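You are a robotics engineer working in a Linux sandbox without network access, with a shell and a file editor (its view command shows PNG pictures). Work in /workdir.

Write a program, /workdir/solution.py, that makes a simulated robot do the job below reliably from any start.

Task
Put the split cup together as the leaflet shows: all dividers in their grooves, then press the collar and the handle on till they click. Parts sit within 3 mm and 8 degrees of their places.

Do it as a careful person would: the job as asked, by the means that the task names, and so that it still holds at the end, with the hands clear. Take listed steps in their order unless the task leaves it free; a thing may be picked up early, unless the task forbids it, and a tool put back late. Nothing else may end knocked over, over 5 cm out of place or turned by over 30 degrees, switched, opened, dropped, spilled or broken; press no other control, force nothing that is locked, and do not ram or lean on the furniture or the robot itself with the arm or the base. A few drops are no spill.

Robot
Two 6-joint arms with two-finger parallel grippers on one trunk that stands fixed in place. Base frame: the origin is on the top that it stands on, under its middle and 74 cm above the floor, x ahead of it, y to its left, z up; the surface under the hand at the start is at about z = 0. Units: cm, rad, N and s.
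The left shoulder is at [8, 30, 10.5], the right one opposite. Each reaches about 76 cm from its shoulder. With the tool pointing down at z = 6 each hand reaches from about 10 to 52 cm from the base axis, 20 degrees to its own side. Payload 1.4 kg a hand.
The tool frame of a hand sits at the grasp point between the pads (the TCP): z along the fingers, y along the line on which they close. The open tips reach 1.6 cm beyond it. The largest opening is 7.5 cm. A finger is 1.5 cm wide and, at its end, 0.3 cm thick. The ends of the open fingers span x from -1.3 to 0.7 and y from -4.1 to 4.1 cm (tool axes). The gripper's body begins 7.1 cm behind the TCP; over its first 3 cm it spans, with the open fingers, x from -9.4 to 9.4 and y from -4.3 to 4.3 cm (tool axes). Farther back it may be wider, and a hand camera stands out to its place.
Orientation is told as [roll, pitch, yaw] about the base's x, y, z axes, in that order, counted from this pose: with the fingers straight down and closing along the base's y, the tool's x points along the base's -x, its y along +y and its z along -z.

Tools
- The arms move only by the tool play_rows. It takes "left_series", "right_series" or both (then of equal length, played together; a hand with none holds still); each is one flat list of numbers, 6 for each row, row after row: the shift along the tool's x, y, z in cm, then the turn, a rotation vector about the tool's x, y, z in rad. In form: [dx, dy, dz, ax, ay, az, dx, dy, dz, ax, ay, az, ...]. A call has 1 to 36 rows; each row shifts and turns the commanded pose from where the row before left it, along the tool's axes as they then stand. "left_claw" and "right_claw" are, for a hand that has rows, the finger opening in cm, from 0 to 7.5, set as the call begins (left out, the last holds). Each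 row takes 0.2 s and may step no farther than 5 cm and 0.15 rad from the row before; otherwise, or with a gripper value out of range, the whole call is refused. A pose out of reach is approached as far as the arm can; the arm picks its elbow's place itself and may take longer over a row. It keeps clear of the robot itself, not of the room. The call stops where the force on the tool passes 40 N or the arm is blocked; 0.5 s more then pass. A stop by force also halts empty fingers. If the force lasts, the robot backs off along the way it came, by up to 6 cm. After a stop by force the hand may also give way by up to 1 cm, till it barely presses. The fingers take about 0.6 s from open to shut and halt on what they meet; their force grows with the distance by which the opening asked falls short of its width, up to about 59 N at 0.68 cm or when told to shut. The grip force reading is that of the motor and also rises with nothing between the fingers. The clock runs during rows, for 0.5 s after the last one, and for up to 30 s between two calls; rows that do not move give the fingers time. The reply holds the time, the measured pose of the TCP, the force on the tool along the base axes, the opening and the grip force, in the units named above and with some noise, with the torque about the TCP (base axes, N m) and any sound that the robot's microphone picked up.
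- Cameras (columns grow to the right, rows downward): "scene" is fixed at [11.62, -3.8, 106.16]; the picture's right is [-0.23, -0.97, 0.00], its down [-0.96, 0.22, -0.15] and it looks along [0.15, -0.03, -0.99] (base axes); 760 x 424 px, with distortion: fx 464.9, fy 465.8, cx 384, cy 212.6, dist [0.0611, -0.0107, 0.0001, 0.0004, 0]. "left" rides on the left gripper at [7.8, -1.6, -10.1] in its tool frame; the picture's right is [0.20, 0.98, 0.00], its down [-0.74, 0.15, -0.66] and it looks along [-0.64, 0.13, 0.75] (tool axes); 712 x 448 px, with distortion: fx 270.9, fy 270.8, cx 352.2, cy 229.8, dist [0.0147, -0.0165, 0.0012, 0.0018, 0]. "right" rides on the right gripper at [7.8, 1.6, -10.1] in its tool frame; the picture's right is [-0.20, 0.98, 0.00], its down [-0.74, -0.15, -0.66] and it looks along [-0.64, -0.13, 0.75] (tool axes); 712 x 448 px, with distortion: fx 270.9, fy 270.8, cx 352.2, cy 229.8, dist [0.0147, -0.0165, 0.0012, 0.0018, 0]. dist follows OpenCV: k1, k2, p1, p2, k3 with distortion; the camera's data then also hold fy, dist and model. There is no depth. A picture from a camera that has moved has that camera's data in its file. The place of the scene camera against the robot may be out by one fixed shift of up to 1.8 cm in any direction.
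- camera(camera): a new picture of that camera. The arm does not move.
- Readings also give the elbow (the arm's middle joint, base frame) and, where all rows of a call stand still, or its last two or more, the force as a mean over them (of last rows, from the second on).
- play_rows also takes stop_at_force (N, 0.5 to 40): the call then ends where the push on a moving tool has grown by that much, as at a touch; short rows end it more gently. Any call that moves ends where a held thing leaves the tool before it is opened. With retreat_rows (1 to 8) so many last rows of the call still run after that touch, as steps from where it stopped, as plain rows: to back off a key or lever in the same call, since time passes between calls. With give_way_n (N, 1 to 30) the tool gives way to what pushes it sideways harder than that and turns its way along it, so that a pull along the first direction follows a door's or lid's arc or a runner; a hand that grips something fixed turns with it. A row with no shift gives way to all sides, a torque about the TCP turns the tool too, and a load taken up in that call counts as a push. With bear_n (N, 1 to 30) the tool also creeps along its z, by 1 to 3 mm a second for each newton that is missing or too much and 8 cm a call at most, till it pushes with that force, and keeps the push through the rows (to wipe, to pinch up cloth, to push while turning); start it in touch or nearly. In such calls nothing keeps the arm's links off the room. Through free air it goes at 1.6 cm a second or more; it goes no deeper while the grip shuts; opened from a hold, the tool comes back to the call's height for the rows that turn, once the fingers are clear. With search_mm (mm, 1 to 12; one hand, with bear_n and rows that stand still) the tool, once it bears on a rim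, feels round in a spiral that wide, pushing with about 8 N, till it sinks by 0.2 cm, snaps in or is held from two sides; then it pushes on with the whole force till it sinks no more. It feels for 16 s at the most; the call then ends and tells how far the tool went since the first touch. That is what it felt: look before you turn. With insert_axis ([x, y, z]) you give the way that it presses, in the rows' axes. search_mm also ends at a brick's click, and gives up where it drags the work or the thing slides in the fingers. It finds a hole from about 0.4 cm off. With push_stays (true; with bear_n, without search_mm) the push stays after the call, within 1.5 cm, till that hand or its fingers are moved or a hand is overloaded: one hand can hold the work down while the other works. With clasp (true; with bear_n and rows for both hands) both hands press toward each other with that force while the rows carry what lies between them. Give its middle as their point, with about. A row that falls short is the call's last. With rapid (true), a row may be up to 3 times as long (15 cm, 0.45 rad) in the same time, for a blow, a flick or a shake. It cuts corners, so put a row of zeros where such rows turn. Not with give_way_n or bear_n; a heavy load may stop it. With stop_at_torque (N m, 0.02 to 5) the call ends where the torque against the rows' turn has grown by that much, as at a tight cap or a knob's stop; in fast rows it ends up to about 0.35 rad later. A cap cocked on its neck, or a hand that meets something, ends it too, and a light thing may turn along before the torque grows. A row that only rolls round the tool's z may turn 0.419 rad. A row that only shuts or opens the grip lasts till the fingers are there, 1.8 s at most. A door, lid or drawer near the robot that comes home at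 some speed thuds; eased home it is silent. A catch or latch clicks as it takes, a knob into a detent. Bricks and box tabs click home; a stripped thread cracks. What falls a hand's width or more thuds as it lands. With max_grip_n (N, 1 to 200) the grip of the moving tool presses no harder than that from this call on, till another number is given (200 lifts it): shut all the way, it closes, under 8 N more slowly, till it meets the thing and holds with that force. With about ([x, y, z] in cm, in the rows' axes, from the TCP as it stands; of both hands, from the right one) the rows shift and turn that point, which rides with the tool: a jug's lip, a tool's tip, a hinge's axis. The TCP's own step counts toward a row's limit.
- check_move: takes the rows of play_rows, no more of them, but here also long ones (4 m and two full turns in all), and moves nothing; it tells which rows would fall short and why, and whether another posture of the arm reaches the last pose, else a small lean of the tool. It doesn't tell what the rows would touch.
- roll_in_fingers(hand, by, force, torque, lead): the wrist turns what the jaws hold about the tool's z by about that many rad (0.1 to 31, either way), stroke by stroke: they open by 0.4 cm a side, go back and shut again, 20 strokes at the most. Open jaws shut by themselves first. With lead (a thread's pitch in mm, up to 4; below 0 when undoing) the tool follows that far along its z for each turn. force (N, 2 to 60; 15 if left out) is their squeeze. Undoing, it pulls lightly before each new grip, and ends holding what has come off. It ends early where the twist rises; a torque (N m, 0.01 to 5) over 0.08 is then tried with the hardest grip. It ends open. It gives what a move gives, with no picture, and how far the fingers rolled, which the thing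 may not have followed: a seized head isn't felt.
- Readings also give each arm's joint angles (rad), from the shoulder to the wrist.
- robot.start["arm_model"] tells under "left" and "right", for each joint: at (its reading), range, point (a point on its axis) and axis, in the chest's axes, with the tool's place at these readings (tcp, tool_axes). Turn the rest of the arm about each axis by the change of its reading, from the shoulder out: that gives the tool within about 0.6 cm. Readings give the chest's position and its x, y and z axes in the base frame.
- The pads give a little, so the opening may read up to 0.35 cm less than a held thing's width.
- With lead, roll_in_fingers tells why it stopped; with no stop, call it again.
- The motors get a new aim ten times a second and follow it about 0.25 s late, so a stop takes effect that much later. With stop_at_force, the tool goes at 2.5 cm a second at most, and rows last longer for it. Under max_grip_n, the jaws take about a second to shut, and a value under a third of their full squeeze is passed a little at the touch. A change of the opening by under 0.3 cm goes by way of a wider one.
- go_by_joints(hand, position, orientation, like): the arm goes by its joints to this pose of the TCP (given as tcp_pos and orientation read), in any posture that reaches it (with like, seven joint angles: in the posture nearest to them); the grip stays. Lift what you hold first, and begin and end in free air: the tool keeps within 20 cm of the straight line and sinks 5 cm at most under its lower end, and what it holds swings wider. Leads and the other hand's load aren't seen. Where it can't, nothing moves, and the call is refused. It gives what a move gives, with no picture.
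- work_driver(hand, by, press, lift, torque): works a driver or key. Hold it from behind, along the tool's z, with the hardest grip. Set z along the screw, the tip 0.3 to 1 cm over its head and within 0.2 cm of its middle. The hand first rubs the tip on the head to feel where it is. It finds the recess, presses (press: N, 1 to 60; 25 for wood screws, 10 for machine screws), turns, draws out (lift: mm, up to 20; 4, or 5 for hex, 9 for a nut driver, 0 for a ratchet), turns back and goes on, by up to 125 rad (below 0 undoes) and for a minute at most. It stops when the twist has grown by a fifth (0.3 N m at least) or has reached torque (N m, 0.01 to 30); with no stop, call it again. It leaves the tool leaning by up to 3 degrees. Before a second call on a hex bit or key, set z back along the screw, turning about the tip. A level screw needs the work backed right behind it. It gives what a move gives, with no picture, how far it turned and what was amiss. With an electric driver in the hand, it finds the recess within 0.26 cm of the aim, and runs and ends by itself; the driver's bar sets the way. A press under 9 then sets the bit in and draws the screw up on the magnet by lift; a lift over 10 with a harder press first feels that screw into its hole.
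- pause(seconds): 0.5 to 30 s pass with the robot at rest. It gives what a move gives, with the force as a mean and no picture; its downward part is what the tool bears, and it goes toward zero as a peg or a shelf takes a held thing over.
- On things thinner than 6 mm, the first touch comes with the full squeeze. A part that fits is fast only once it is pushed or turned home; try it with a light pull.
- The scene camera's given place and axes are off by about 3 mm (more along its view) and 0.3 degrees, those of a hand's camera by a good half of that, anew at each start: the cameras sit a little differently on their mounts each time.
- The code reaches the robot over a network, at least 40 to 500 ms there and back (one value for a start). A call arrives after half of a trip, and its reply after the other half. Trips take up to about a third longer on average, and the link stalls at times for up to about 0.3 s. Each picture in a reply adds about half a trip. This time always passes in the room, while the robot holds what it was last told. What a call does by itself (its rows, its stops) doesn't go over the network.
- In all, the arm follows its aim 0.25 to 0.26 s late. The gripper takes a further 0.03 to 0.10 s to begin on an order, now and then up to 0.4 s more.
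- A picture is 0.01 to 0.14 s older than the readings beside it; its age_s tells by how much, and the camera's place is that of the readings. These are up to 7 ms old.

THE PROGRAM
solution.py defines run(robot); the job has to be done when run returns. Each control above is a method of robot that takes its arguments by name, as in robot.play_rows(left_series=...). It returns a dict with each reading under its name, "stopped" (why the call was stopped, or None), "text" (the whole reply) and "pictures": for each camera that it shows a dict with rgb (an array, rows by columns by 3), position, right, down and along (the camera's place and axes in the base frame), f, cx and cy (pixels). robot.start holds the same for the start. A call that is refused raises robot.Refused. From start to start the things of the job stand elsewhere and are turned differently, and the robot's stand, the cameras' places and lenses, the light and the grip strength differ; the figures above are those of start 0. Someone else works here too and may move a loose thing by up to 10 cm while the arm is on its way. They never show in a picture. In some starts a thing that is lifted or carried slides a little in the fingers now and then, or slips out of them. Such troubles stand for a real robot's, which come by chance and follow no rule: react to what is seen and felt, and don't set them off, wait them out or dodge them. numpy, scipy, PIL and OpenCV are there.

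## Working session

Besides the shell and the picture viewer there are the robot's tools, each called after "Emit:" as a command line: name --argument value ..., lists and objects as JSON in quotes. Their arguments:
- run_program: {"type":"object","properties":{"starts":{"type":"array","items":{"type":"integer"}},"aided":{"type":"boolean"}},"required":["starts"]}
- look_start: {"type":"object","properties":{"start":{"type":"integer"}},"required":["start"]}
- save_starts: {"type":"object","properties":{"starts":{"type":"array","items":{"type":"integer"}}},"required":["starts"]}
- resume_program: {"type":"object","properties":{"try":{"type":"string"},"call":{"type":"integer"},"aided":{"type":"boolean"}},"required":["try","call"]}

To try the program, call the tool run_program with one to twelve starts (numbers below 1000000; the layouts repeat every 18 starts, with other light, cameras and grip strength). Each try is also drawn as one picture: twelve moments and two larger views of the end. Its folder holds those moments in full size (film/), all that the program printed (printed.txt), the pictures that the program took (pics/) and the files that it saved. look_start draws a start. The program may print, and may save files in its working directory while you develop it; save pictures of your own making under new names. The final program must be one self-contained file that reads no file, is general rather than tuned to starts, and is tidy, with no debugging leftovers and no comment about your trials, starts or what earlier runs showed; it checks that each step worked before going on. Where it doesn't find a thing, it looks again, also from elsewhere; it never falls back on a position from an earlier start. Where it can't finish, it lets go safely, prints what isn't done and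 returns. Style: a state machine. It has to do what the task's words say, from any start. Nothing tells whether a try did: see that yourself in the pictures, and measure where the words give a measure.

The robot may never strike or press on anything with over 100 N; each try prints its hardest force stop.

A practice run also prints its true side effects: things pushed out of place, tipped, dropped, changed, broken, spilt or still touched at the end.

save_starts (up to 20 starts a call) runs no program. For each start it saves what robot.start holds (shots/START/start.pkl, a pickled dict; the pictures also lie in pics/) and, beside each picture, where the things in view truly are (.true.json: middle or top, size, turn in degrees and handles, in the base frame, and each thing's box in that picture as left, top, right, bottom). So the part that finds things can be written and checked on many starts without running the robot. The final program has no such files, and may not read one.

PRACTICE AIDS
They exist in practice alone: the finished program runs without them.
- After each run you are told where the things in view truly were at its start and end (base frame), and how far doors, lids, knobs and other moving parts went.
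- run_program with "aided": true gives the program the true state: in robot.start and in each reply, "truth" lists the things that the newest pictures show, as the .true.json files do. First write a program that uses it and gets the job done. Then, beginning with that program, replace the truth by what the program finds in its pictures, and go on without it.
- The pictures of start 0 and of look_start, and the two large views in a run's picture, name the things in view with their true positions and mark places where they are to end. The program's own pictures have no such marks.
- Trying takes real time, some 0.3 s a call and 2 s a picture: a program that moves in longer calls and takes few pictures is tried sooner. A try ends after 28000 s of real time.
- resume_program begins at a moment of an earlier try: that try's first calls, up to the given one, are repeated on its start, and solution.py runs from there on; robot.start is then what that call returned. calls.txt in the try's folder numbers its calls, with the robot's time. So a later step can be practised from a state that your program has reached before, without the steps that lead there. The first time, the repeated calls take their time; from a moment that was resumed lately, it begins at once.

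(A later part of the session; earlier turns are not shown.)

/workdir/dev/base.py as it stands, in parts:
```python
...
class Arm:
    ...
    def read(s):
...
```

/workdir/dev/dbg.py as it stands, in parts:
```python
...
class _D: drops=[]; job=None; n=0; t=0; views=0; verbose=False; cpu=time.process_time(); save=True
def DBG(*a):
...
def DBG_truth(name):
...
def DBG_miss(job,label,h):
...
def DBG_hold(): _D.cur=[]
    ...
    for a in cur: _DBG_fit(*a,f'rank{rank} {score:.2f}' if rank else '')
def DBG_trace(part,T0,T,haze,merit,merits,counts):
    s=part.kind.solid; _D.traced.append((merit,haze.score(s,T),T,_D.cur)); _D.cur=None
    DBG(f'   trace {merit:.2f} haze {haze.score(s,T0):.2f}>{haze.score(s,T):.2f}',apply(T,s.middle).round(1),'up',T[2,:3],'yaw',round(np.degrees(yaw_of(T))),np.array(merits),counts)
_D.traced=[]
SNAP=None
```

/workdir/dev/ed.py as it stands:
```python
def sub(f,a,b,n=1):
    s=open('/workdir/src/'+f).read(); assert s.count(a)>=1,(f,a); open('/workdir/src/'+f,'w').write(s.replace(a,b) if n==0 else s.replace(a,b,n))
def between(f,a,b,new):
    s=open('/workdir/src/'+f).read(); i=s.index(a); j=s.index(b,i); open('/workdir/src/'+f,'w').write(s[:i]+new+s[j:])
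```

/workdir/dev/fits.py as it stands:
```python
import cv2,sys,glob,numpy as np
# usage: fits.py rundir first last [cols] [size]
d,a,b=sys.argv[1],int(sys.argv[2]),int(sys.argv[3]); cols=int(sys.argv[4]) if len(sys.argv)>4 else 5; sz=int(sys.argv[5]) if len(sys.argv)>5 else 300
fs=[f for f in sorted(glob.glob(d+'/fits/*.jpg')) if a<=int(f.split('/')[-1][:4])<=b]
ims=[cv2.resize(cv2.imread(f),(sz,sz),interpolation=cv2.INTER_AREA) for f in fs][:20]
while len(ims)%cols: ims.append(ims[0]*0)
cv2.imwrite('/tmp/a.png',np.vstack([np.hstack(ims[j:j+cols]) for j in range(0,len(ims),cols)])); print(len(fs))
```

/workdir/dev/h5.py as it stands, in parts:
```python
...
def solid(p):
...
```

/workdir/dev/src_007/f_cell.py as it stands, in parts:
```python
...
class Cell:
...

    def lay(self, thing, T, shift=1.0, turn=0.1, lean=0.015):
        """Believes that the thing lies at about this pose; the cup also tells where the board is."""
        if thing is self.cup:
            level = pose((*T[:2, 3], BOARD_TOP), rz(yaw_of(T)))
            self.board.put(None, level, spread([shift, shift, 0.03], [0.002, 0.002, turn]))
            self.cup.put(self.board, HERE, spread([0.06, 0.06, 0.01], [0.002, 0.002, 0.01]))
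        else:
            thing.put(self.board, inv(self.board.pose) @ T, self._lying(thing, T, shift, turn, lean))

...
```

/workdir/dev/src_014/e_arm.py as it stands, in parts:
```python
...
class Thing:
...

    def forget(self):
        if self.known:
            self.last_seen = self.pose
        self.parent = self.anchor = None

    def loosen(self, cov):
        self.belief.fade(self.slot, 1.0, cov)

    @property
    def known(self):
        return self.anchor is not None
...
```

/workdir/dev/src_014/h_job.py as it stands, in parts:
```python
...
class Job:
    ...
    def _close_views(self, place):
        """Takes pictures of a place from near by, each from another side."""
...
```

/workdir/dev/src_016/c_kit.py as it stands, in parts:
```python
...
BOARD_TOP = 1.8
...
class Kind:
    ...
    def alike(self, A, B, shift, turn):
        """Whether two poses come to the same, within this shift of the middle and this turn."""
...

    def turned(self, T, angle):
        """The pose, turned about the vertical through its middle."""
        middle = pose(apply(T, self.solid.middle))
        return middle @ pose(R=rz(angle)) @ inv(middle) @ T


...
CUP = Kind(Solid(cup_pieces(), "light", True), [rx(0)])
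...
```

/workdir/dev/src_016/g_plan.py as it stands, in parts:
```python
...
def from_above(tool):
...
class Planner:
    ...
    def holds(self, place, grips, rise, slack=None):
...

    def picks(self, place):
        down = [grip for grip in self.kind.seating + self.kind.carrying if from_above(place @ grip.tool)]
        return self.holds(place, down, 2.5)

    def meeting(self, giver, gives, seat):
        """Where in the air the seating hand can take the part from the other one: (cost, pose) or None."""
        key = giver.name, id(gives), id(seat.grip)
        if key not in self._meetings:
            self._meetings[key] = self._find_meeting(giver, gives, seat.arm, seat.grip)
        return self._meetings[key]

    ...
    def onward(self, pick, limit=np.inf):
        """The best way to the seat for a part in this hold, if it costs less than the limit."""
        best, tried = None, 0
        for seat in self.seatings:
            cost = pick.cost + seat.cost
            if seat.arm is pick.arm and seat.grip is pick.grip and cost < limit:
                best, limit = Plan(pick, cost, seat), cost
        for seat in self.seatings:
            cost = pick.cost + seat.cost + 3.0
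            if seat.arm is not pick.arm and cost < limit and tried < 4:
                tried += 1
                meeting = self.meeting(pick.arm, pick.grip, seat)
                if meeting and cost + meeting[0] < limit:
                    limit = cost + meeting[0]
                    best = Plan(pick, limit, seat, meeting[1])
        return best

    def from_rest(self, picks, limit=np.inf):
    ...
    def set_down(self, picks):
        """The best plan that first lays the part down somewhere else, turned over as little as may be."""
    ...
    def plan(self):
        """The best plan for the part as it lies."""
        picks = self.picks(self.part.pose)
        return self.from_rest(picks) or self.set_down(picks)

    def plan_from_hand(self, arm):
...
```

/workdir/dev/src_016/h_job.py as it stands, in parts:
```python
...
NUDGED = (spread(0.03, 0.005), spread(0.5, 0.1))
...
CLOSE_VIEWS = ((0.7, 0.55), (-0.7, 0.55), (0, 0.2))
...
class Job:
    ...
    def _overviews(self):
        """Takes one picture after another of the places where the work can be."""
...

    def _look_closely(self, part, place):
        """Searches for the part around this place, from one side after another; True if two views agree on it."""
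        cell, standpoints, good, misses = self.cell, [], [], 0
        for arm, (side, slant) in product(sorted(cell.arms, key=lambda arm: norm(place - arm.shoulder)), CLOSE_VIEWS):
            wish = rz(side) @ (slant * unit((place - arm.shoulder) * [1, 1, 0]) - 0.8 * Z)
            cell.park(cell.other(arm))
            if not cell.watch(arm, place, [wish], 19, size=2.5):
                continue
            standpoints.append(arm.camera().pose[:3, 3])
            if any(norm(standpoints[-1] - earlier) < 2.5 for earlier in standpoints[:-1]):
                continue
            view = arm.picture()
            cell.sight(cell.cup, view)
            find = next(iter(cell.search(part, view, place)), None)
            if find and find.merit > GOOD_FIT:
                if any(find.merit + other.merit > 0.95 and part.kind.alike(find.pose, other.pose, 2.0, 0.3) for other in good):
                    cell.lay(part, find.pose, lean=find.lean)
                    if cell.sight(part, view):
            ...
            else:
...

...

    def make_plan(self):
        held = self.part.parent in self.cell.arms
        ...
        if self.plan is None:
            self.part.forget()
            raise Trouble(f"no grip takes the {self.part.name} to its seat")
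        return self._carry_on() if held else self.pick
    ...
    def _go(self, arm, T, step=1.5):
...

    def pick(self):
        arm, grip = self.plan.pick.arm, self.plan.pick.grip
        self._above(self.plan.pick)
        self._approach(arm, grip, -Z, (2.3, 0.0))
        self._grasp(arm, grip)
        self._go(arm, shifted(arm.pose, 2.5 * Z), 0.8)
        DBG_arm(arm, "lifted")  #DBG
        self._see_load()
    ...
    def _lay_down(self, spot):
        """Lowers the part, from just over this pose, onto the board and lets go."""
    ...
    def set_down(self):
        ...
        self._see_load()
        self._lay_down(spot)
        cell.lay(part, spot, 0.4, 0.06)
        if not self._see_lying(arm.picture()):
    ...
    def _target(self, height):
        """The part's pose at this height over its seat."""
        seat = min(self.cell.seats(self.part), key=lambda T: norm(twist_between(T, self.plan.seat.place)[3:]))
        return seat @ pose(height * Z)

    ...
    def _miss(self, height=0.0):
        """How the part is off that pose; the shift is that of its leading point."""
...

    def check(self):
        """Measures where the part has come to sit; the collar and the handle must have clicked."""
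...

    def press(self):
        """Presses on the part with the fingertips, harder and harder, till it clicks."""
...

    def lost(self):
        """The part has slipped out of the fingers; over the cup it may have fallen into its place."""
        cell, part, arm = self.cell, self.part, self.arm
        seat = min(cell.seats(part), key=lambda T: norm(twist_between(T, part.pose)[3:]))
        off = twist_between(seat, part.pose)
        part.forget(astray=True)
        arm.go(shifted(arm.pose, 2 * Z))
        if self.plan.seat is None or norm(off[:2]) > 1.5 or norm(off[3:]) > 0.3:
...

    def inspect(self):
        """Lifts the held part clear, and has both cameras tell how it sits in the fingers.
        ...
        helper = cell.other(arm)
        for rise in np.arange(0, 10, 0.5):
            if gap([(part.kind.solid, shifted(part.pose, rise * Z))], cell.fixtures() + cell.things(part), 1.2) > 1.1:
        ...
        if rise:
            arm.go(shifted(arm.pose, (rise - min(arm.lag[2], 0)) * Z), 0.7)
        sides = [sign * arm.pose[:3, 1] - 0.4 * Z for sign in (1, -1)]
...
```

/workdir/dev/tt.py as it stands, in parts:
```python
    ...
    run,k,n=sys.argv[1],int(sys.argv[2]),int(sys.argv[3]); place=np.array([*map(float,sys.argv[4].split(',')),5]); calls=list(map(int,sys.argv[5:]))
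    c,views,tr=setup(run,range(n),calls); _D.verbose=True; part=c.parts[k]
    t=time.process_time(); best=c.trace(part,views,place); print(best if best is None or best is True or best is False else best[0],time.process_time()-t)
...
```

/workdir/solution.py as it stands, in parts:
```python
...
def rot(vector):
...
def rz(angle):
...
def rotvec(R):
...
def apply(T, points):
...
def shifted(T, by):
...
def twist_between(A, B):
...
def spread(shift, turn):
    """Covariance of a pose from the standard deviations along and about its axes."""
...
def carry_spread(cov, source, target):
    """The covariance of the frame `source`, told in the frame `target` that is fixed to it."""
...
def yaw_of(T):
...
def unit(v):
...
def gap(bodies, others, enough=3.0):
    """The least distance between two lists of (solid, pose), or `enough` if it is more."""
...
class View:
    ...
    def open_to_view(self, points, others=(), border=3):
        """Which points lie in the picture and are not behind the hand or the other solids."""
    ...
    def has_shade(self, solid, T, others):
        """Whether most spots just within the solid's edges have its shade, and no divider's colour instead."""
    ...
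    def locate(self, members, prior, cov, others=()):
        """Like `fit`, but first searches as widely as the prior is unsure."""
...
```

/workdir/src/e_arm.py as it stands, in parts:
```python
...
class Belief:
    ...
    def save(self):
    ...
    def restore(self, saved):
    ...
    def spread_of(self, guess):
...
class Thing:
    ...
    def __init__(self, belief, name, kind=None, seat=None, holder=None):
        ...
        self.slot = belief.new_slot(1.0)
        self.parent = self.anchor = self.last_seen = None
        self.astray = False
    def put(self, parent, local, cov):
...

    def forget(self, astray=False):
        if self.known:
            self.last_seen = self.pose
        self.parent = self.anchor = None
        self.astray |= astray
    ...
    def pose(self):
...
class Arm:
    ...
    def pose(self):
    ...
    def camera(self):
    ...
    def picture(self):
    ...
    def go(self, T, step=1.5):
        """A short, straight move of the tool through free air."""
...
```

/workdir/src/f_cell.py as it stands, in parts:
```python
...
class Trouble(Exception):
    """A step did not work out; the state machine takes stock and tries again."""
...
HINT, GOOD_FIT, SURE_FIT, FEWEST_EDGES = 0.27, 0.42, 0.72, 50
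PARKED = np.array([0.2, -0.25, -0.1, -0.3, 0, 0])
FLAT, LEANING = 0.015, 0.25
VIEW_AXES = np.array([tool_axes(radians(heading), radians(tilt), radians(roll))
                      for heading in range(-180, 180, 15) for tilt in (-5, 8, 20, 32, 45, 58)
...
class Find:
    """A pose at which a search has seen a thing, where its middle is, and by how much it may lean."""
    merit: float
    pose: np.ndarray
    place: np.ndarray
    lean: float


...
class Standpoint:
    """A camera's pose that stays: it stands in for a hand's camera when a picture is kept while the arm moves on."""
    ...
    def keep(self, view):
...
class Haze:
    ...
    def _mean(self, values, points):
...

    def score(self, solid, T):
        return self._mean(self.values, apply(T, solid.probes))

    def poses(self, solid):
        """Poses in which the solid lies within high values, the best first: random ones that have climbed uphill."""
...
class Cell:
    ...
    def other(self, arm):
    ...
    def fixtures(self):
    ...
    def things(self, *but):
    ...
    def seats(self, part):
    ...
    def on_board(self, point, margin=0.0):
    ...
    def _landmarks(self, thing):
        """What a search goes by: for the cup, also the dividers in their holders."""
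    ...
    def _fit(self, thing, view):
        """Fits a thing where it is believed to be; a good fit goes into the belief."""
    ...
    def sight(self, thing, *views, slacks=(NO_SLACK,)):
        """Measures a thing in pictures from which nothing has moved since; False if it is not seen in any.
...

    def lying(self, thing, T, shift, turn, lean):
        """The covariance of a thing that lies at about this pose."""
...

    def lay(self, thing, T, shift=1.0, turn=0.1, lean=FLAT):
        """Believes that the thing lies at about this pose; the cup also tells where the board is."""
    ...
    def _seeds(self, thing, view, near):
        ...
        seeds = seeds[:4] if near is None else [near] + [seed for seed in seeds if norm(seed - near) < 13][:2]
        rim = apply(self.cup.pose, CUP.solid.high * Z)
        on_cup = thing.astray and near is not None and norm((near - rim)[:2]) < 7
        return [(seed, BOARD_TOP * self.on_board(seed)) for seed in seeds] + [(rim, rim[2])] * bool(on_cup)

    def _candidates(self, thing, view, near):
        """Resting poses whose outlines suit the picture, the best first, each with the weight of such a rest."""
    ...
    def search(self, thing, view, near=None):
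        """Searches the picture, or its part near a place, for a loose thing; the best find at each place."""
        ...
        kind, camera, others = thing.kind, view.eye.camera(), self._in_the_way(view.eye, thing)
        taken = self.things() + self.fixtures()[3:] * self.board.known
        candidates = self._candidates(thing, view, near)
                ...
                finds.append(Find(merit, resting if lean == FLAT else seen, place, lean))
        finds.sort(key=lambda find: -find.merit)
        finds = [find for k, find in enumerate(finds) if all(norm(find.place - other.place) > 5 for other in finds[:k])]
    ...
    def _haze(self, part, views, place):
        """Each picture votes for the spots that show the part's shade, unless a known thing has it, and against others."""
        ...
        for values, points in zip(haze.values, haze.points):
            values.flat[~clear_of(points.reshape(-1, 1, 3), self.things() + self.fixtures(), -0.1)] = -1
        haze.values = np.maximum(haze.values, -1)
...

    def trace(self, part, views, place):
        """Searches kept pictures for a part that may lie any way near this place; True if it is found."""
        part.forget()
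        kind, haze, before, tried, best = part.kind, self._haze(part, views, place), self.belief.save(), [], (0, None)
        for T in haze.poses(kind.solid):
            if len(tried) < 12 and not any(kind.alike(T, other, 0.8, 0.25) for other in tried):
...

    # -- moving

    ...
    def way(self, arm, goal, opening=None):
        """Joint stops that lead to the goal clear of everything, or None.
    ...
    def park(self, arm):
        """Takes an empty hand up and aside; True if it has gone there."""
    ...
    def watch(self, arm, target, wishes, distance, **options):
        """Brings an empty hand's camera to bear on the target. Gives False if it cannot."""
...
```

```bash
cd /workdir/dev; python3 - <<'E'
from ed import *
sub('c_kit.py','''    def turned(self, T, angle):''','''    def settled(self, T, level):
        """The resting pose at this level that is nearest to T."""
        ups = [rest[2] for rest in self.rests]
        ups += [up @ self.twin[:3, :3] for up in ups if self.twin is not None]
        up = max(ups, key=lambda up: up @ T[2, :3])
        return self.resting(T[:3, :3] @ rot(np.cross(up, T[2, :3])), *apply(T, self.solid.middle)[:2], level)

    def turned(self, T, angle):''')
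sub('f_cell.py','FLAT, LEANING = 0.015, 0.25\n','')
sub('f_cell.py','turn=0.1, lean=FLAT)','turn=0.1, lean=0.015)')
sub('f_cell.py','def lying(self, thing, T, shift, turn, lean):','def lying(self, thing, T, shift, turn, lean=0.015):')
sub('f_cell.py','''    """A pose at which a search has seen a thing, where its middle is, and by how much it may lean."""''','''    """A pose at which a search has seen a thing, and where its middle is."""''')
sub('f_cell.py','''    place: np.ndarray
    lean: float
''','''    place: np.ndarray
''')
sub('f_cell.py','''        rim = apply(self.cup.pose, CUP.solid.high * Z)
        on_cup = thing.astray and near is not None and norm((near - rim)[:2]) < 7
        return [(seed, BOARD_TOP * self.on_board(seed)) for seed in seeds] + [(rim, rim[2])] * bool(on_cup)
''','''        return [(seed, BOARD_TOP * self.on_board(seed)) for seed in seeds]
''')
between('f_cell.py','        taken = self.things() + self.fixtures()[3:]','        finds.sort(','''        taken = [(solid, T) for solid, T in self.things() + self.fixtures()[3:] * self.board.known
                 if solid.shade == kind.solid.shade or not thing.astray]
        possible = ((weight, T) for weight, T in self._candidates(thing, view, near)
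                    if any(gap([(kind.solid, shifted(T, 0.8 * way))], taken, 0.0) > -0.3 for way in (0 * X, X, -X, Y, -Y)))
        finds = []
        for weight, T in islice(possible, 10):
            cov = self.lying(thing, T, 0.6, 0.12) + carry_spread(self.belief.spread_of(camera), camera.pose, T)
            fit = view.locate(self._landmarks(thing), inv(camera.pose) @ T, cov, others)
            in_sight = view.open_to_view(apply(fit.pose, kind.solid.points), others).mean()
            merit, seen = weight * fit.merit * min(1.0, 1.5 * in_sight), camera.pose @ fit.pose
            if merit > HINT and view.has_shade(kind.solid, fit.pose, others):
                place = apply(seen, kind.solid.middle)
                resting = kind.turned(T, rotvec(seen[:3, :3] @ T[:3, :3].T)[2])
                resting[:2, 3] += (place - apply(T, kind.solid.middle))[:2]
                finds.append(Find(merit, resting, place))
''')
sub('f_cell.py','self.things() + self.fixtures(), -0.1)] = -1','self.things() + self.fixtures(), -0.3)] = -1')
between('f_cell.py','    def trace(self, part','    # -- moving','''    def _weigh(self, part, T, views, shift, turn):
        """Fits the part to all the pictures from this pose on, and leaves the belief as it is: (merit, pose)."""
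        before = self.belief.save()
        self.lay(part, T, shift, turn, turn)
        DBG_hold()  #DBG
        good, merits, counts = zip(*(self._fit(part, view) for view in views))
        DBG_trace(part, T, part.pose, merits, counts)  #DBG
        result = (sum(good) >= 2) * np.dot(merits, counts) / (sum(counts) + 20), part.pose
        self.belief.restore(before)
        return result

    def trace(self, part, views, place):
        """Searches kept pictures for a part that may lie any way near this place; True if it is found."""
        kind, poses = part.kind, [find.pose for view in views[:3] for find in self.search(part, view, place)[:1]]
        for T in self._haze(part, views, place).poses(kind.solid):
            if len(poses) < 15 and not any(kind.alike(T, other, 0.8, 0.25) for other in poses):
                poses.append(T)
        rough = sorted((self._weigh(part, T, views, 0.3, 0.08) for T in poses), key=by_score, reverse=True)
        merit, T = max((self._weigh(part, T, views[::-1], 0.15, 0.04) for _, T in rough[:4]), key=by_score)
        flat = kind.settled(T, BOARD_TOP * self.on_board(apply(T, kind.solid.middle)))
        self.lay(part, *((flat, 0.2, 0.04) if kind.alike(T, flat, 0.3, 0.07) else (T, 0.1, 0.02, 0.02)))
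        DBG("traced", merit, kind.alike(T, flat, 0.3, 0.07))  #DBG
        if merit > 0.5 and self.sight(part, *views):
            return True
        part.forget()
        return False

''')
sub('f_cell.py','''    def score(self, solid, T):
        return self._mean(self.values, apply(T, solid.probes))

''','')
sub('e_arm.py','''        if self.known:
            self.last_seen = self.pose
        self.parent''','''        self.parent''')
sub('e_arm.py','''    def forget(self, astray=False):
        self.parent = self.anchor = None
        self.astray |= astray
''','''    def forget(self):
        self.parent = self.anchor = None

    def lose(self, astray=False):
        """Forgets the pose, but not the place at which to begin the search."""
        if self.known:
            self.last_place = apply(self.pose, self.kind.solid.middle)
        self.astray |= astray
        self.forget()
''')
sub('e_arm.py','self.parent = self.anchor = self.last_seen = None','self.parent = self.anchor = self.last_place = None')

# planner
sub('g_plan.py','''    def picks(self, place):
        down = [grip for grip in self.kind.seating + self.kind.carrying if from_above(place @ grip.tool)]
        return self.holds(place, down, 2.5)
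''','''    def picks(self, place, spare=np.inf):
        """The holds from above; the fingers open by no more than `spare` beyond what they grip."""
        down = [replace(grip, opening=min(grip.opening, grip.width + spare))
                for grip in self.kind.seating + self.kind.carrying if from_above(place @ grip.tool)]
        return self.holds(place, down, 2.5)
''')
sub('g_plan.py','key = giver.name, id(gives), id(seat.grip)','key = giver.name, id(gives.tool), id(seat.grip.tool)')
sub('g_plan.py','seat.grip is pick.grip and cost','seat.grip.tool is pick.grip.tool and cost')
sub('g_plan.py','''        picks = self.picks(self.part.pose)
        return self.from_rest(picks) or self.set_down(picks)
''','''        for spare in (np.inf, 0.9):
            picks = self.picks(self.part.pose, spare)
            if plan := self.from_rest(picks) or self.set_down(picks):
                return plan
        return None
''')

# job
between('h_job.py','    def _look_closely(self','    def make_plan(self','''    def _close_views(self, place, distance):
        """Takes one picture after another of this place, each from a new side. The place may be changed between them."""
        cell, standpoints = self.cell, []
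        for arm, (side, slant) in product(sorted(cell.arms, key=lambda arm: norm(place - arm.shoulder)), CLOSE_VIEWS):
            wish = rz(side) @ (slant * unit((place - arm.shoulder) * [1, 1, 0]) - 0.8 * Z)
            cell.park(cell.other(arm))
            if cell.watch(arm, place, [wish], distance, size=2.5):
                standpoints.append(arm.camera().pose[:3, 3])
                if all(norm(standpoints[-1] - earlier) > 2.5 for earlier in standpoints[:-1]):
                    view = arm.picture()
                    cell.sight(cell.cup, view)
                    yield view

    def _look_closely(self, part, place):
        """Searches for a part that rests near this place; True if two views agree on it."""
        cell, place, good, misses = self.cell, np.r_[place[:2], BOARD_TOP + 1], [], 0
        for view in self._close_views(place, 19):
            find = next(iter(cell.search(part, view, place)), None)
            if find and find.merit > GOOD_FIT:
                if any(find.merit + other.merit > 0.95 and part.kind.alike(find.pose, other.pose, 2.0, 0.3) for other in good):
                    cell.lay(part, find.pose)
                    if cell.sight(part, view):
                        return True
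                    part.forget()
                good.append(find)
            else:
                misses += 1
            if misses > 1 + bool(good):
                break
            if find:
                place[:] = find.place
        return False

    def _look_all_round(self, part, place):
        """Searches for a part that may lie any way near this place, also on or in the cup; True if it is found."""
        cell = self.cell
        rim = apply(cell.cup.pose, CUP.solid.high * Z)
        place = np.r_[place[:2], rim[2] + 1 if norm((place - rim)[:2]) < 5 else BOARD_TOP + 2]
        views = [standpoint.keep(view) for standpoint, view in zip(cell.standpoints, self._close_views(place, 22))]
        return len(views) >= 2 and cell.trace(part, views, place)

    def _hunt(self, part):
        """Looks for a part where it was last, then in one picture after another; True if it is found."""
        cell, tried = self.cell, []
        look, apart = (self._look_all_round, 6) if part.astray else (self._look_closely, 3)

        def pictures():
            for arm in cell.arms:
                cell.park(arm)
            yield cell.scene.picture()
            yield from self._overviews()

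        if part.last_place is not None and look(part, part.last_place):
            return True
        for view in pictures():
            cell.sight(cell.cup, view)
            for find in cell.search(part, view)[:2]:
                if all(norm(find.place - other.place) > apart or find.merit > other.merit + 0.08 for other in tried):
                    if look(part, find.place):
                        return True
                    tried.append(find)
        return False

    def find(self):
        """Finds the part, and the other loose ones, which may be in the way."""
        for part in self.cell.parts:
            if not part.known and not self._hunt(part) and part is self.part:
                part.lose(astray=True)
                raise Trouble(f"the {part.name} is not to be seen")
        DBG([(part.name, apply(part.pose, part.kind.solid.middle)) for part in self.cell.parts[4:] if part.known])  #DBG
        return self._verdict() or self.make_plan

''')
sub('h_job.py','''            self.part.forget()
            raise Trouble(f"no grip''','''            self.part.lose(astray=self.setbacks > 0)
            raise Trouble(f"no grip''')
sub('h_job.py','''                part.forget()
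                raise Trouble(f"the {part.name} is no longer''','''                part.lose()
                raise Trouble(f"the {part.name} is no longer''')
sub('h_job.py','''            part.forget()
            return self.find
''','''            part.lose()
            return self.find
''')
sub('h_job.py','''                self._lay_down(spot)
                part.forget(astray=True)''','''                self._lay_down(spot)
                part.lose(astray=True)''')
sub('h_job.py','''        self._go(arm, shifted(arm.pose, 2.5 * Z), 0.8)
''','''        self._go(arm, shifted(arm.pose, self._rise_till_clear(2.5, 0.3) * Z), 0.8)
''')
sub('h_job.py','''    def pick(self):
''','''    def _rise_till_clear(self, least, room):
        """How far the part must be lifted to have this room all round."""
        part = self.part
        around = self.cell.fixtures() + self.cell.things(part)
        return next((rise for rise in np.arange(least, 9.5, 0.5)
                     if gap([(part.kind.solid, shifted(part.pose, rise * Z))], around, room) >= room), 9.5)

    def pick(self):
''')
sub('h_job.py','''        seat = min(self.cell.seats(self.part), key=lambda T: norm(twist_between(T, self.plan.seat.place)[3:]))
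''','''        like = self.plan.seat.place if self.part.parent in self.cell.arms else self.part.pose
        seat = min(self.cell.seats(self.part), key=lambda T: norm(twist_between(T, like)[3:]))
''')
between('h_job.py','    def check(self):','    def press(self):','''    def _verdict(self):
        """The next state for a part that sits right, or lacks only its click; None for any other."""
        miss = self._miss()
        aside, above, turn = norm(miss[:2]), miss[2], norm(miss[3:])
        DBG_miss(self, "checked", 0)  #DBG
        if self.part.kind.pressing:
            if self._clicked:
                return self.accept
            return self.press if aside < 0.5 and abs(above) < 0.8 and turn < 0.2 and self.presses < 3 else None
        return self.accept if aside < 0.3 and abs(above) < 0.3 and turn < 0.12 else None

    def check(self):
        """Measures where the part has come to sit; the collar and the handle must have clicked."""
        cell, part = self.cell, self.part
        views = [arm.picture() for arm in cell.arms]
        for view in views:
            cell.sight(cell.cup, view)
        seen = cell.sight(part, *views, slacks=NUDGED)
        DBG(DBG_truth(part.name.split()[-1]))  #DBG
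        if state := (seen or self._clicked) and self._verdict():
            return state
        part.lose(astray=True)
        raise Trouble(f"the {part.name} does not seem to sit right")

    def accept(self):
        self.part.put(self.cell.cup, self.part.seat, spread(0.03, 0.005))
        self.cell.seated.append(self.part)
        return self.choose

''')
sub('h_job.py','''        arm, grip = self.plan.pick.arm, self.plan.pick.grip
        self._above''','''        arm, grip = self.plan.pick.arm, self.plan.pick.grip
        self.presses = 0
        self._above''')
between('h_job.py','    def lost(self):','    def inspect(self):','''    def lost(self):
        """The part has slipped out of the fingers."""
        self.part.lose(astray=True)
        self.arm.go(shifted(self.arm.pose, 3 * Z))
        return self.find

''')
between('h_job.py','        for rise in np.arange(0, 10, 0.5):','            arm.go(shifted(arm.pose, (rise','''        if rise := self._rise_till_clear(0.0, 1.1):
''')
s=open('dbg.py').read()
i=s.index('def DBG_trace'); j=s.index('_D.traced=[]')
s=s[:i]+'''def DBG_trace(part,T0,T,merits,counts):
    s=part.kind.solid; merit=np.dot(merits,counts)/(sum(counts)+20); _D.traced.append((merit,0,T,None)); _D.cur=None
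    if merit>.33: DBG(f'   trace {merit:.2f}',apply(T,s.middle).round(1),'up',T[2,:3],'yaw',round(np.degrees(yaw_of(T))),np.array(merits),counts)
'''+s[j:]
open('dbg.py','w').write(s)
E
grep -n "forget\|last_seen\|FLAT" ../src/*.py; python3 build.py; python3 names.py ../solution.py | grep -v "unused local"; export OMP_NUM_THREADS=1 OPENBLAS_NUM_THREADS=1; sed -i 's/part=c.parts\[k\]$/part=c.parts[k]; part.astray=True/' tt.py; python3 tt.py 016_start66 2 2 32,2 162 164 166 169 171
```

```text
../src/e_arm.py:156:    def forget(self):
../src/e_arm.py:164:        self.forget()
../src/f_cell.py:277:        thing.forget()
../src/f_cell.py:339:        part.forget()
../src/h_job.py:57:                thing.forget()
../src/h_job.py:110:                    part.forget()
../src/h_job.py:516:                thing.forget()
2333 lines
undefined PATCH run
unused globals ['HOLDER', '_', 'run', 'tool_axes']
unused methods []
unused attrs {'last', 'truth'}
10
[0 0s]    trace 0.77 [32.   1.7 10.7] up [ 0.71 -0.07  0.7 ] yaw 95 [0.86 0.84 0.83 0.65 0.84] (96, 79, 75, 69, 86)
[0 0s]    trace 0.39 [32.1  2.4  9.5] up [ 1.    0.05 -0.08] yaw 122 [0.3  0.84 0.2  0.51 0.14] (78, 81, 64, 72, 71)
[0 0s]    trace 0.39 [32.   1.9 10.5] up [-0.7   0.07  0.71] yaw -85 [0.68 0.17 0.07 0.21 0.73] (93, 78, 68, 56, 85)
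[0 0s]    trace 0.69 [32.   1.7 10.7] up [-0.71  0.06  0.7 ] yaw -85 [0.63 0.7  0.77 0.67 0.84] (92, 76, 78, 68, 85)
[0 0s]    trace 0.39 [31.8  1.8 10.6] up [-0.7   0.06  0.71] yaw -85 [0.51 0.48 0.07 0.2  0.66] (97, 79, 74, 59, 85)
[0 0s]    trace 0.78 [32.   1.7 10.8] up [ 0.71 -0.06  0.7 ] yaw 94 [0.88 0.71 0.83 0.83 0.83] (88, 68, 74, 73, 99)
[0 0s]    trace 0.78 [32.   1.7 10.8] up [-0.71  0.06  0.7 ] yaw -86 [0.87 0.7  0.82 0.83 0.84] (85, 67, 77, 72, 97)
[0 0s]    trace 0.35 [32.1  2.4  9.5] up [ 1.    0.05 -0.08] yaw 122 [0.14 0.48 0.17 0.84 0.15] (70, 73, 64, 81, 81)
[0 0s]    trace 0.77 [32.   1.7 10.7] up [-0.71  0.06  0.7 ] yaw -86 [0.86 0.69 0.81 0.82 0.83] (86, 64, 75, 72, 97)
[0 0s] traced 0.7806243131807423 False
True 35.600988576
```

```bash
cd /workdir/dev; python3 - <<'E'
from ed import *
sub('h_job.py','''            if self._clicked:
                return self.accept
''','''            if self._clicked and max(aside, abs(above)) < 1.5:
                return self.accept
''')
E
cat > /tmp/up.py <<'E'
b=job.cell.belief; b.mean=np.pad(b.mean,(0,24)); b.cov=np.pad(b.cov,(0,24))
job.cell.standpoints=[Standpoint(b) for _ in range(5)]
for p in job.cell.parts: p.last_place=None
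E
python3 resume.py 016_start66 152 recover /tmp/up.py; sed -n 150,154p ../runs/016_start66/calls.txt | cut -c1-150
```

```text
['/workdir/runs/016_start66/snaps/0152_recover.pkl']
150 314.1 s camera
151 319.9 s play_rows
152 322.8 s play_rows
153 324.4 s play_rows
154 325.8 s play_rows
```

Emit:
resume_program --try "016_start66" --call 152

```text
start 66: the program ran to its end; ended at 1666 s after 691 calls; force stops 0; side effects: none; picture: runs/017_start66/film.png
truly, at the start (base frame, cm): tall divider middle [26.5, 16.0, 7.2], turned -90.0 degrees; tall divider middle [33.5, 28.0, 7.2], turned -90.0 degrees; short divider middle [26.5, 28.0, 6.3], turned -90.0 degrees; short divider middle [33.5, 16.0, 6.3], turned -90.0 degrees; spout collar middle [20.9, -21.2, 2.7], turned -33.0 degrees; cup handle middle [45.0, 10.1, 2.6], turned -36.0 degrees; divider board middle [35.5, 2.0, 3.4], turned -90.0 degrees; split cup middle [29.5, 0.9, 5.3], turned -90.0 degrees; split cup leaflet middle [63.0, 2.0, 13.3], turned -90.0 degrees; folded teal painting shirt middle [38.0, 66.5, 3.1], turned -89.0 degrees; folded teal painting shirt middle [39.0, 66.9, 1.0], turned -91.0 degrees
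truly, at the end (base frame, cm): tall divider middle [41.5, 1.9, 2.0], turned -91.0 degrees; tall divider middle [28.7, 2.0, 7.6], turned -90.0 degrees; short divider middle [27.1, 2.0, 6.7], turned -90.0 degrees; short divider middle [32.1, 2.0, 6.7], turned -90.0 degrees; spout collar middle [29.6, 3.4, 8.7], turned -90.0 degrees; cup handle middle [29.6, -5.3, 5.4], turned -90.0 degrees; folded teal painting shirt middle [38.0, 66.5, 3.1], turned -89.0 degrees; split cup middle [29.6, 1.0, 5.3], turned -90.0 degrees; divider board middle [35.5, 2.0, 3.4], turned -90.0 degrees
hand_over: the handle does not keep still
hand_over: the handle does not keep still
hand_over: the handle does not keep still
align: the handle does not go in
The cup is put together.
```

```bash
cd /workdir/dev; grep -n "STATE\|TROUBLE\|!!\|PLAN\|traced\|grasped\|lifted" ../runs/017_start66/log.txt | cut -c1-250 | head -48
```

```text
1:[152 0s] STATE recover first short divider
4:[155 324s] STATE inspect first short divider
9:[157 324s] STATE make_plan first short divider
10:[157 324s] PLAN left w0.28 at[-0.3 -0.   9. ] z[ 0.  -0.5 -0.9] x[-0.   0.9 -0.5] room0.21 c0.0 | seat left w0.28 at[-0.3 -0.   9. ] z[ 0.  -0.5 -0.9] x[-0.   0.9 -0.5] room0.28 c0.9 | meet None | spot None
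11:[157 324s] STATE bring first short divider
23:[166 345s] STATE align first short divider
34:[174 353s] STATE engage first short divider
41:[177 356s] STATE draw_back first short divider
46:[180 359s] STATE align first short divider
52:[185 364s] STATE engage first short divider
59:[188 367s] STATE lower first short divider
69:[197 384s] STATE check first short divider
76:[199 384s] STATE accept first short divider
77:[199 384s] STATE choose first short divider
78:[199 384s] STATE make_plan second short divider
79:[199 384s] PLAN left w0.28 at[-0.3  0.   8.9] z[ 0.  -0.5 -0.9] x[-0.   0.9 -0.5] room0.20 c0.4 | seat left w0.28 at[-0.3  0.   8.9] z[ 0.  -0.5 -0.9] x[-0.   0.9 -0.5] room0.31 c0.9 | meet None | spot None
80:[199 384s] STATE pick second short divider
85:[208 408s] grasped [-0.01 -0.    0.07  0.    0.   -0.  ] left lag [-0.01  0.04 -0.1 ] F [0.23, 0.89, 0.34] open 0.22 grip 50.3
86:[209 410s] lifted left lag [-0.15 -0.03  0.18] F [-0.6, -0.2, -1.6] open 0.22 grip 50.8
89:[210 410s] STATE bring second short divider
101:[220 435s] STATE align second short divider
117:[233 448s] STATE engage second short divider
124:[236 451s] STATE lower second short divider
134:[244 467s] STATE check second short divider
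141:[246 467s] STATE accept second short divider
142:[246 467s] STATE choose second short divider
143:[246 467s] STATE make_plan collar
144:[246 467s] PLAN left w0.87 at[-1.9  4.4  2.2] z[ 0.4 -0.3 -0.9] x[-0.8  0.4 -0.5] room0.11 c1.0 | seat left w0.87 at[-1.9  4.4  2.2] z[ 0.  -0.5 -0.9] x[-0.   0.9 -0.5] room0.28 c1.1 | meet None | spot None
145:[246 467s] STATE pick collar
148:[259 496s] grasped [ 0.02  0.    0.07 -0.   -0.   -0.  ] left lag [ 0.06 -0.02  0.32] F [1.39, -4.02, 1.14] open 0.78 grip 50.1
149:[260 498s] lifted left lag [ 0.03 -0.11 -0.08] F [-1.6, 4.1, -0.7] open 0.78 grip 49.9
151:[261 498s] STATE bring collar
163:[268 523s] STATE align collar
169:[271 531s] STATE engage collar
176:[274 540s] STATE lower collar
177:[275 546s] !! left None ['heard: snap']
179:[278 551s] STATE check collar
186:[280 551s] STATE accept collar
187:[280 551s] STATE choose collar
188:[280 551s] STATE make_plan handle
189:[280 551s] PLAN left w1.35 at[ 3.7  1.2 -3.3] z[ 0.1  0.1 -1. ] x[-0.6 -0.8 -0.2] room0.16 c0.6 | seat right w1.6 at[2.1 0.  1.8] z[-0.   0.3 -0.9] x[ 0.  -0.9 -0.3] room0.30 c0.5 | meet [23. 12. 17.] | spot None
190:[280 551s] STATE pick handle
193:[292 587s] grasped [-0.01 -0.   -0.05  0.   -0.    0.  ] left lag [-0.    0.04  0.06] F [-3.96, 1.86, -0.15] open 1.3 grip 49.6
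194:[293 589s] lifted left lag [ 0.07 -0.02  0.21] F [-2.9, 0.7, -1.0] open 1.3 grip 49.9
196:[294 589s] STATE hand_over handle
227:[335 682s] TROUBLE the handle does not keep still
228:[335 682s] STATE recover handle
231:[339 685s] STATE inspect handle
```

```bash
cd /workdir/dev; head -9 ../runs/017_start66/log.txt | cut -c1-200; python3 pv.py 017_start66 154 155 156 157; ls ../runs/017_start66; sed -n 1,160p ../runs/017_start66/calls.txt | awk 'NR%12==0' | tr '\n' ';'; echo; sed -n 1,160p ../runs/016_start66/calls.txt | awk 'NR%12==0' | tr '\n' ';'
```

```text
[152 0s] STATE recover first short divider
[155 324s]    r:cup                  merit 0.65 n 355 mis 6 [ 1.42  0.31 -0.74] [ 0.4 -2.2 -0.3] rank1 0.68 
[155 324s]    l:cup                  merit 0.81 n 227 mis 7 [-0.69 -0.09  0.36] [-0.4  1.  -0.5] rank1 0.68 
[155 324s] STATE inspect first short divider
[157 324s]    l:cup                  merit 0.81 n 230 mis 1 [-0.05 -0.01  0.04] [-0.1  0.1 -0.1]  
[157 324s]    r:cup                  merit 0.73 n 350 mis 0 [ 0.01 -0.02 -0.  ] [-0.  -0.   0.1]  
[157 324s]    l:first short divider  merit 0.86 n 72 mis 0 [0.01 0.   0.  ] [-0.   0.   0.1]  
[157 324s]    r:first short divider  merit 0.82 n 83 mis 2 [-0.09  0.05 -0.09] [ 0.   0.1 -0.1]  
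[157 324s] STATE make_plan first short divider
154 []
155 []
156 []
157 []
calls.pkl
calls.txt
film
film.png
fits
log.txt
pics
printed.txt
snaps
solution.py
12 52.3 s play_rows;24 103.4 s play_rows;36 138.6 s play_rows;48 159.3 s camera;60 173.5 s play_rows;72 197.5 s play_rows;84 221.6 s camera;96 235.2 s camera;108 246.8 s camera;120 259.3 s play_rows;132 278.8 s play_rows;144 303.6 s play_rows;156 328.7 s camera;
12 53.1 s play_rows;24 105.0 s play_rows;36 140.6 s play_rows;48 161.8 s camera;60 175.9 s play_rows;72 200.0 s play_rows;84 224.4 s camera;96 238.0 s camera;108 249.6 s camera;120 262.2 s play_rows;132 282.1 s play_rows;144 306.9 s play_rows;156 326.5 s camera;
```

View /tmp/a.png

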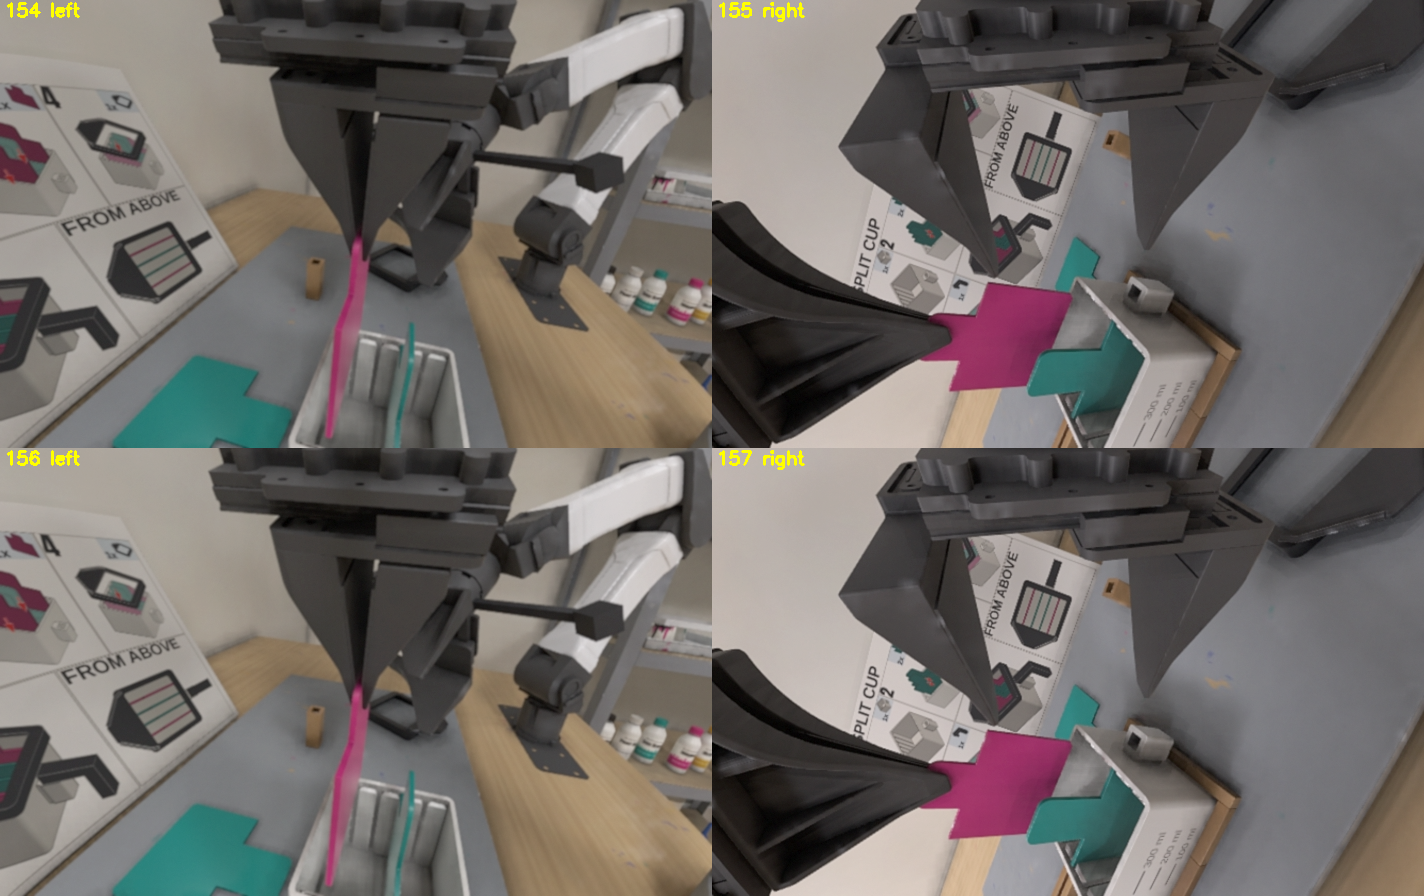

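```bash
cd /workdir/dev; sed -n 196,232p ../runs/017_start66/log.txt | cut -c1-170;  grep -n "STATE\|TROUBLE\|!!\|PLAN\|traced\|grasped\|lifted" ../runs/017_start66/log.txt | cut -c1-250 | tail -n +49 | grep -v "STATE align\|STATE draw_back"; python3 fits.py ../runs/017_start66 298 318 5 280
```

```text
[294 589s] STATE hand_over handle
[296 597s]    l:cup                  merit 0.59 n 634 mis 3 [-0.37 -0.31 -0.42] [-0.1  0.7 -0.3]  
[296 597s]    l:handle               merit 0.76 n 162 mis 9 [-0.07 -3.42 -1.85] [54.  -0.4  0.4] rank2 0.67 
[299 609s]    l:cup                  merit 0.56 n 624 mis 0 [-0.02 -0.    0.02] [-0.  0. -0.]  
[299 609s]    r:cup                  merit 0.35 n 487 mis 12 [-1.14 -0.61  1.12] [0.5 1.8 1.4]  REJ
[299 609s]    r:handle               merit 0.74 n 73 mis 6 [-0.62  1.31  0.23] [4.7 0.8 0. ] rank2 0.68 
[299 609s]    l:handle               merit 0.77 n 161 mis 4 [-0.05 -0.72  0.61] [-1.1 -0.1 -0. ] rank2 0.68 
[304 619s]    l:cup                  merit 0.57 n 625 mis 0 [-0.01  0.01  0.01] [-0. -0. -0.]  
[304 619s]    r:cup                  merit 0.41 n 405 mis 18 [-0.72 -0.73  0.03] [-0.5  0.9  1.7]  REJ
[304 619s]    r:handle               merit 0.69 n 62 mis 4 [-0.48 -0.5  -0.12] [ 3.6  0.5 -0.2] rank1 0.69 
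[304 619s]    l:handle               merit 0.75 n 163 mis 14 [-0.05 -0.77 -0.36] [-1.2 -0.2 -0. ] rank1 0.69 
[310 632s]    l:cup                  merit 0.57 n 624 mis 0 [-0.02  0.    0.02] [-0. -0. -0.]  
[310 632s]    r:cup                  merit 0.42 n 404 mis 9 [-0.47 -0.29 -0.23] [-0.2  0.3  1. ]  
[310 632s]    r:handle               merit 0.56 n 98 mis 3 [-0.08 -0.01 -0.52] [-0.8 -0.   0. ] rank1 0.66 
[310 632s]    l:handle               merit 0.79 n 163 mis 6 [-0.03  0.24 -0.39] [-0.1 -0.2 -0.2] rank1 0.66 
[316 643s]    l:cup                  merit 0.56 n 605 mis 1 [-0.01  0.01  0.04] [0. 0. 0.]  
[316 643s]    r:cup                  merit 0.41 n 384 mis 3 [-0.2  -0.11 -0.01] [0.  0.3 0.2]  REJ
[316 643s]    l:handle               merit 0.80 n 161 mis 1 [ 0.02  0.54 -0.14] [-1.4  0.  -0.1] rank1 0.70 
[316 643s]    r:handle               merit 0.65 n 99 mis 4 [-0.14  0.57 -0.08] [0.8 0.3 0.2] rank1 0.70 
[322 656s]    l:cup                  merit 0.55 n 606 mis 0 [-0.    0.01  0.01] [-0.  0.  0.]  
[322 656s]    r:cup                  merit 0.43 n 355 mis 2 [ 0.02 -0.03 -0.25] [-0.3 -0.1 -0. ]  
[322 656s]    l:handle               merit 0.78 n 162 mis 2 [0.02 0.35 0.35] [-1.   0.1 -0. ] rank1 0.70 
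[322 656s]    r:handle               merit 0.67 n 96 mis 2 [ 0.01 -0.02  0.03] [ 2.  -0.1  0.1] rank1 0.70 
[327 665s]    l:cup                  merit 0.55 n 612 mis 0 [0.   0.   0.01] [0. 0. 0.]  
[327 665s]    r:cup                  merit 0.43 n 374 mis 3 [-0.17 -0.17 -0.  ] [-0.   0.2  0.3]  
[327 665s]    r:handle               merit 0.84 n 61 mis 0 [ 0.03 -0.04  0.06] [ 0.6 -0.  -0. ] rank1 0.75 
[327 665s]    l:handle               merit 0.78 n 163 mis 7 [ 0.02 -0.07  0.24] [-0.   0.1  0.1] rank1 0.75 
[332 674s]    l:cup                  merit 0.55 n 608 mis 0 [-0.01  0.01  0.02] [0. 0. 0.]  
[332 674s]    r:cup                  merit 0.44 n 369 mis 1 [-0.1  -0.1  -0.02] [-0.   0.1  0.1]  
[332 674s]    l:handle               merit 0.73 n 163 mis 4 [-0.   -0.2   0.09] [-0.   0.2  0.1]  
[332 674s]    r:handle               merit 0.73 n 62 mis 10 [-0.02 -0.2   0.03] [ 0.1 -0.  -0.1]  
[335 682s] TROUBLE the handle does not keep still
[335 682s] STATE recover handle
[339 685s]    l:cup                  merit 0.58 n 632 mis 0 [-0.    0.01 -0.  ] [-0.  0.  0.]  
[339 685s]    r:cup                  merit 0.45 n 439 mis 2 [-0.05  0.04  0.14] [0.  0.3 0. ]  
[339 685s] STATE inspect handle
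[341 685s]    l:cup                  merit 0.58 n 633 mis 0 [ 0.  0. -0.] [-0.  0. -0.]  
236:[341 685s] STATE make_plan handle
237:[341 685s] PLAN left w1.35 at[ 3.8  0.9 -4.9] z[-0.1 -0.7 -0.7] x[-0.4 -0.6  0.7] room0.36 c0.0 | seat right w1.6 at[1.9 0.  1.7] z[-0.   0.2 -1. ] x[ 0.  -1.  -0.2] room0.27 c0.8 | meet [23. -1. 18.] | spot None
238:[341 685s] STATE hand_over handle
269:[382 773s] TROUBLE the handle does not keep still
270:[382 773s] STATE recover handle
273:[385 775s] STATE inspect handle
278:[387 775s] STATE make_plan handle
279:[387 775s] PLAN left w1.35 at[ 3.8  1.1 -4.7] z[-0.3 -0.8 -0.5] x[-0.2 -0.5  0.9] room0.34 c0.0 | seat right w1.6 at[1.9 0.  1.7] z[-0.   0.2 -1. ] x[ 0.  -1.  -0.2] room0.27 c1.6 | meet [23. -1. 18.] | spot None
280:[387 775s] STATE hand_over handle
311:[424 835s] TROUBLE the handle does not keep still
312:[424 835s] STATE recover handle
315:[428 838s] STATE inspect handle
320:[430 838s] STATE put_aside handle
322:[435 864s] STATE find handle
344:[447 911s] traced 0.6491793359507173 True
352:[447 911s] STATE make_plan handle
353:[447 911s] PLAN left w1.35 at[ 3.7  1.1 -3.7] z[ 0.  -0.2 -1. ] x[ 0.2 -1.   0.2] room0.09 c0.6 | seat right w1.6 at[2.4 0.  1.8] z[-0.   0.5 -0.9] x[ 0.  -0.9 -0.5] room0.33 c0.5 | meet [23.  5. 17.] | spot None
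354:[447 911s] STATE pick handle
359:[455 962s] grasped [-0.02 -0.   -0.1  -0.   -0.   -0.  ] left lag [0.08 0.03 0.19] F [-1.06, -0.07, 0.88] open 1.3 grip 50.3
360:[456 964s] lifted left lag [ 0.04 -0.03  0.56] F [0.7, -1.0, -1.5] open 1.3 grip 50.2
363:[457 964s] STATE hand_over handle
394:[501 1048s] grasped [-0.02 -0.   -0.02  0.   -0.   -0.  ] right lag [0.08 0.02 0.09] F [0.67, 0.12, -0.14] open 1.47 grip 50.2
397:[505 1059s] STATE bring handle
425:[530 1102s] STATE engage handle
453:[552 1138s] STATE engage handle
460:[555 1144s] STATE lower handle
484:[574 1175s] STATE engage handle
491:[577 1185s] STATE lower handle
515:[599 1221s] STATE engage handle
543:[620 1253s] STATE engage handle
571:[644 1294s] STATE engage handle
599:[668 1335s] STATE engage handle
606:[671 1341s] STATE lower handle
630:[689 1369s] STATE engage handle
637:[692 1380s] STATE lower handle
646:[696 1387s] TROUBLE the handle does not go in
647:[696 1387s] STATE recover handle
650:[699 1394s] STATE inspect handle
655:[702 1406s] STATE make_plan handle
656:[702 1406s] PLAN right w1.6 at[2.  0.2 2.1] z[-0.   0.5 -0.9] x[ 0.  -0.9 -0.5] room0.28 c0.0 | seat right w1.6 at[2.  0.2 2.1] z[-0.   0.5 -0.9] x[ 0.  -0.9 -0.5] room0.32 c1.9 | meet None | spot None
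657:[702 1406s] STATE bring handle
685:[728 1455s] STATE engage handle
713:[749 1489s] STATE engage handle
741:[768 1517s] STATE engage handle
748:[771 1529s] STATE lower handle
772:[789 1556s] STATE engage handle
800:[810 1592s] STATE engage handle
807:[813 1603s] STATE lower handle
831:[832 1633s] STATE engage handle
838:[835 1643s] STATE lower handle
840:[837 1650s] !! right None ['heard: snap']
842:[839 1654s] STATE check handle
849:[841 1654s] STATE accept handle
850:[841 1654s] STATE choose handle
851:[841 1654s] STATE finish handle
852:[843 1666s] STATE report handle
16
```

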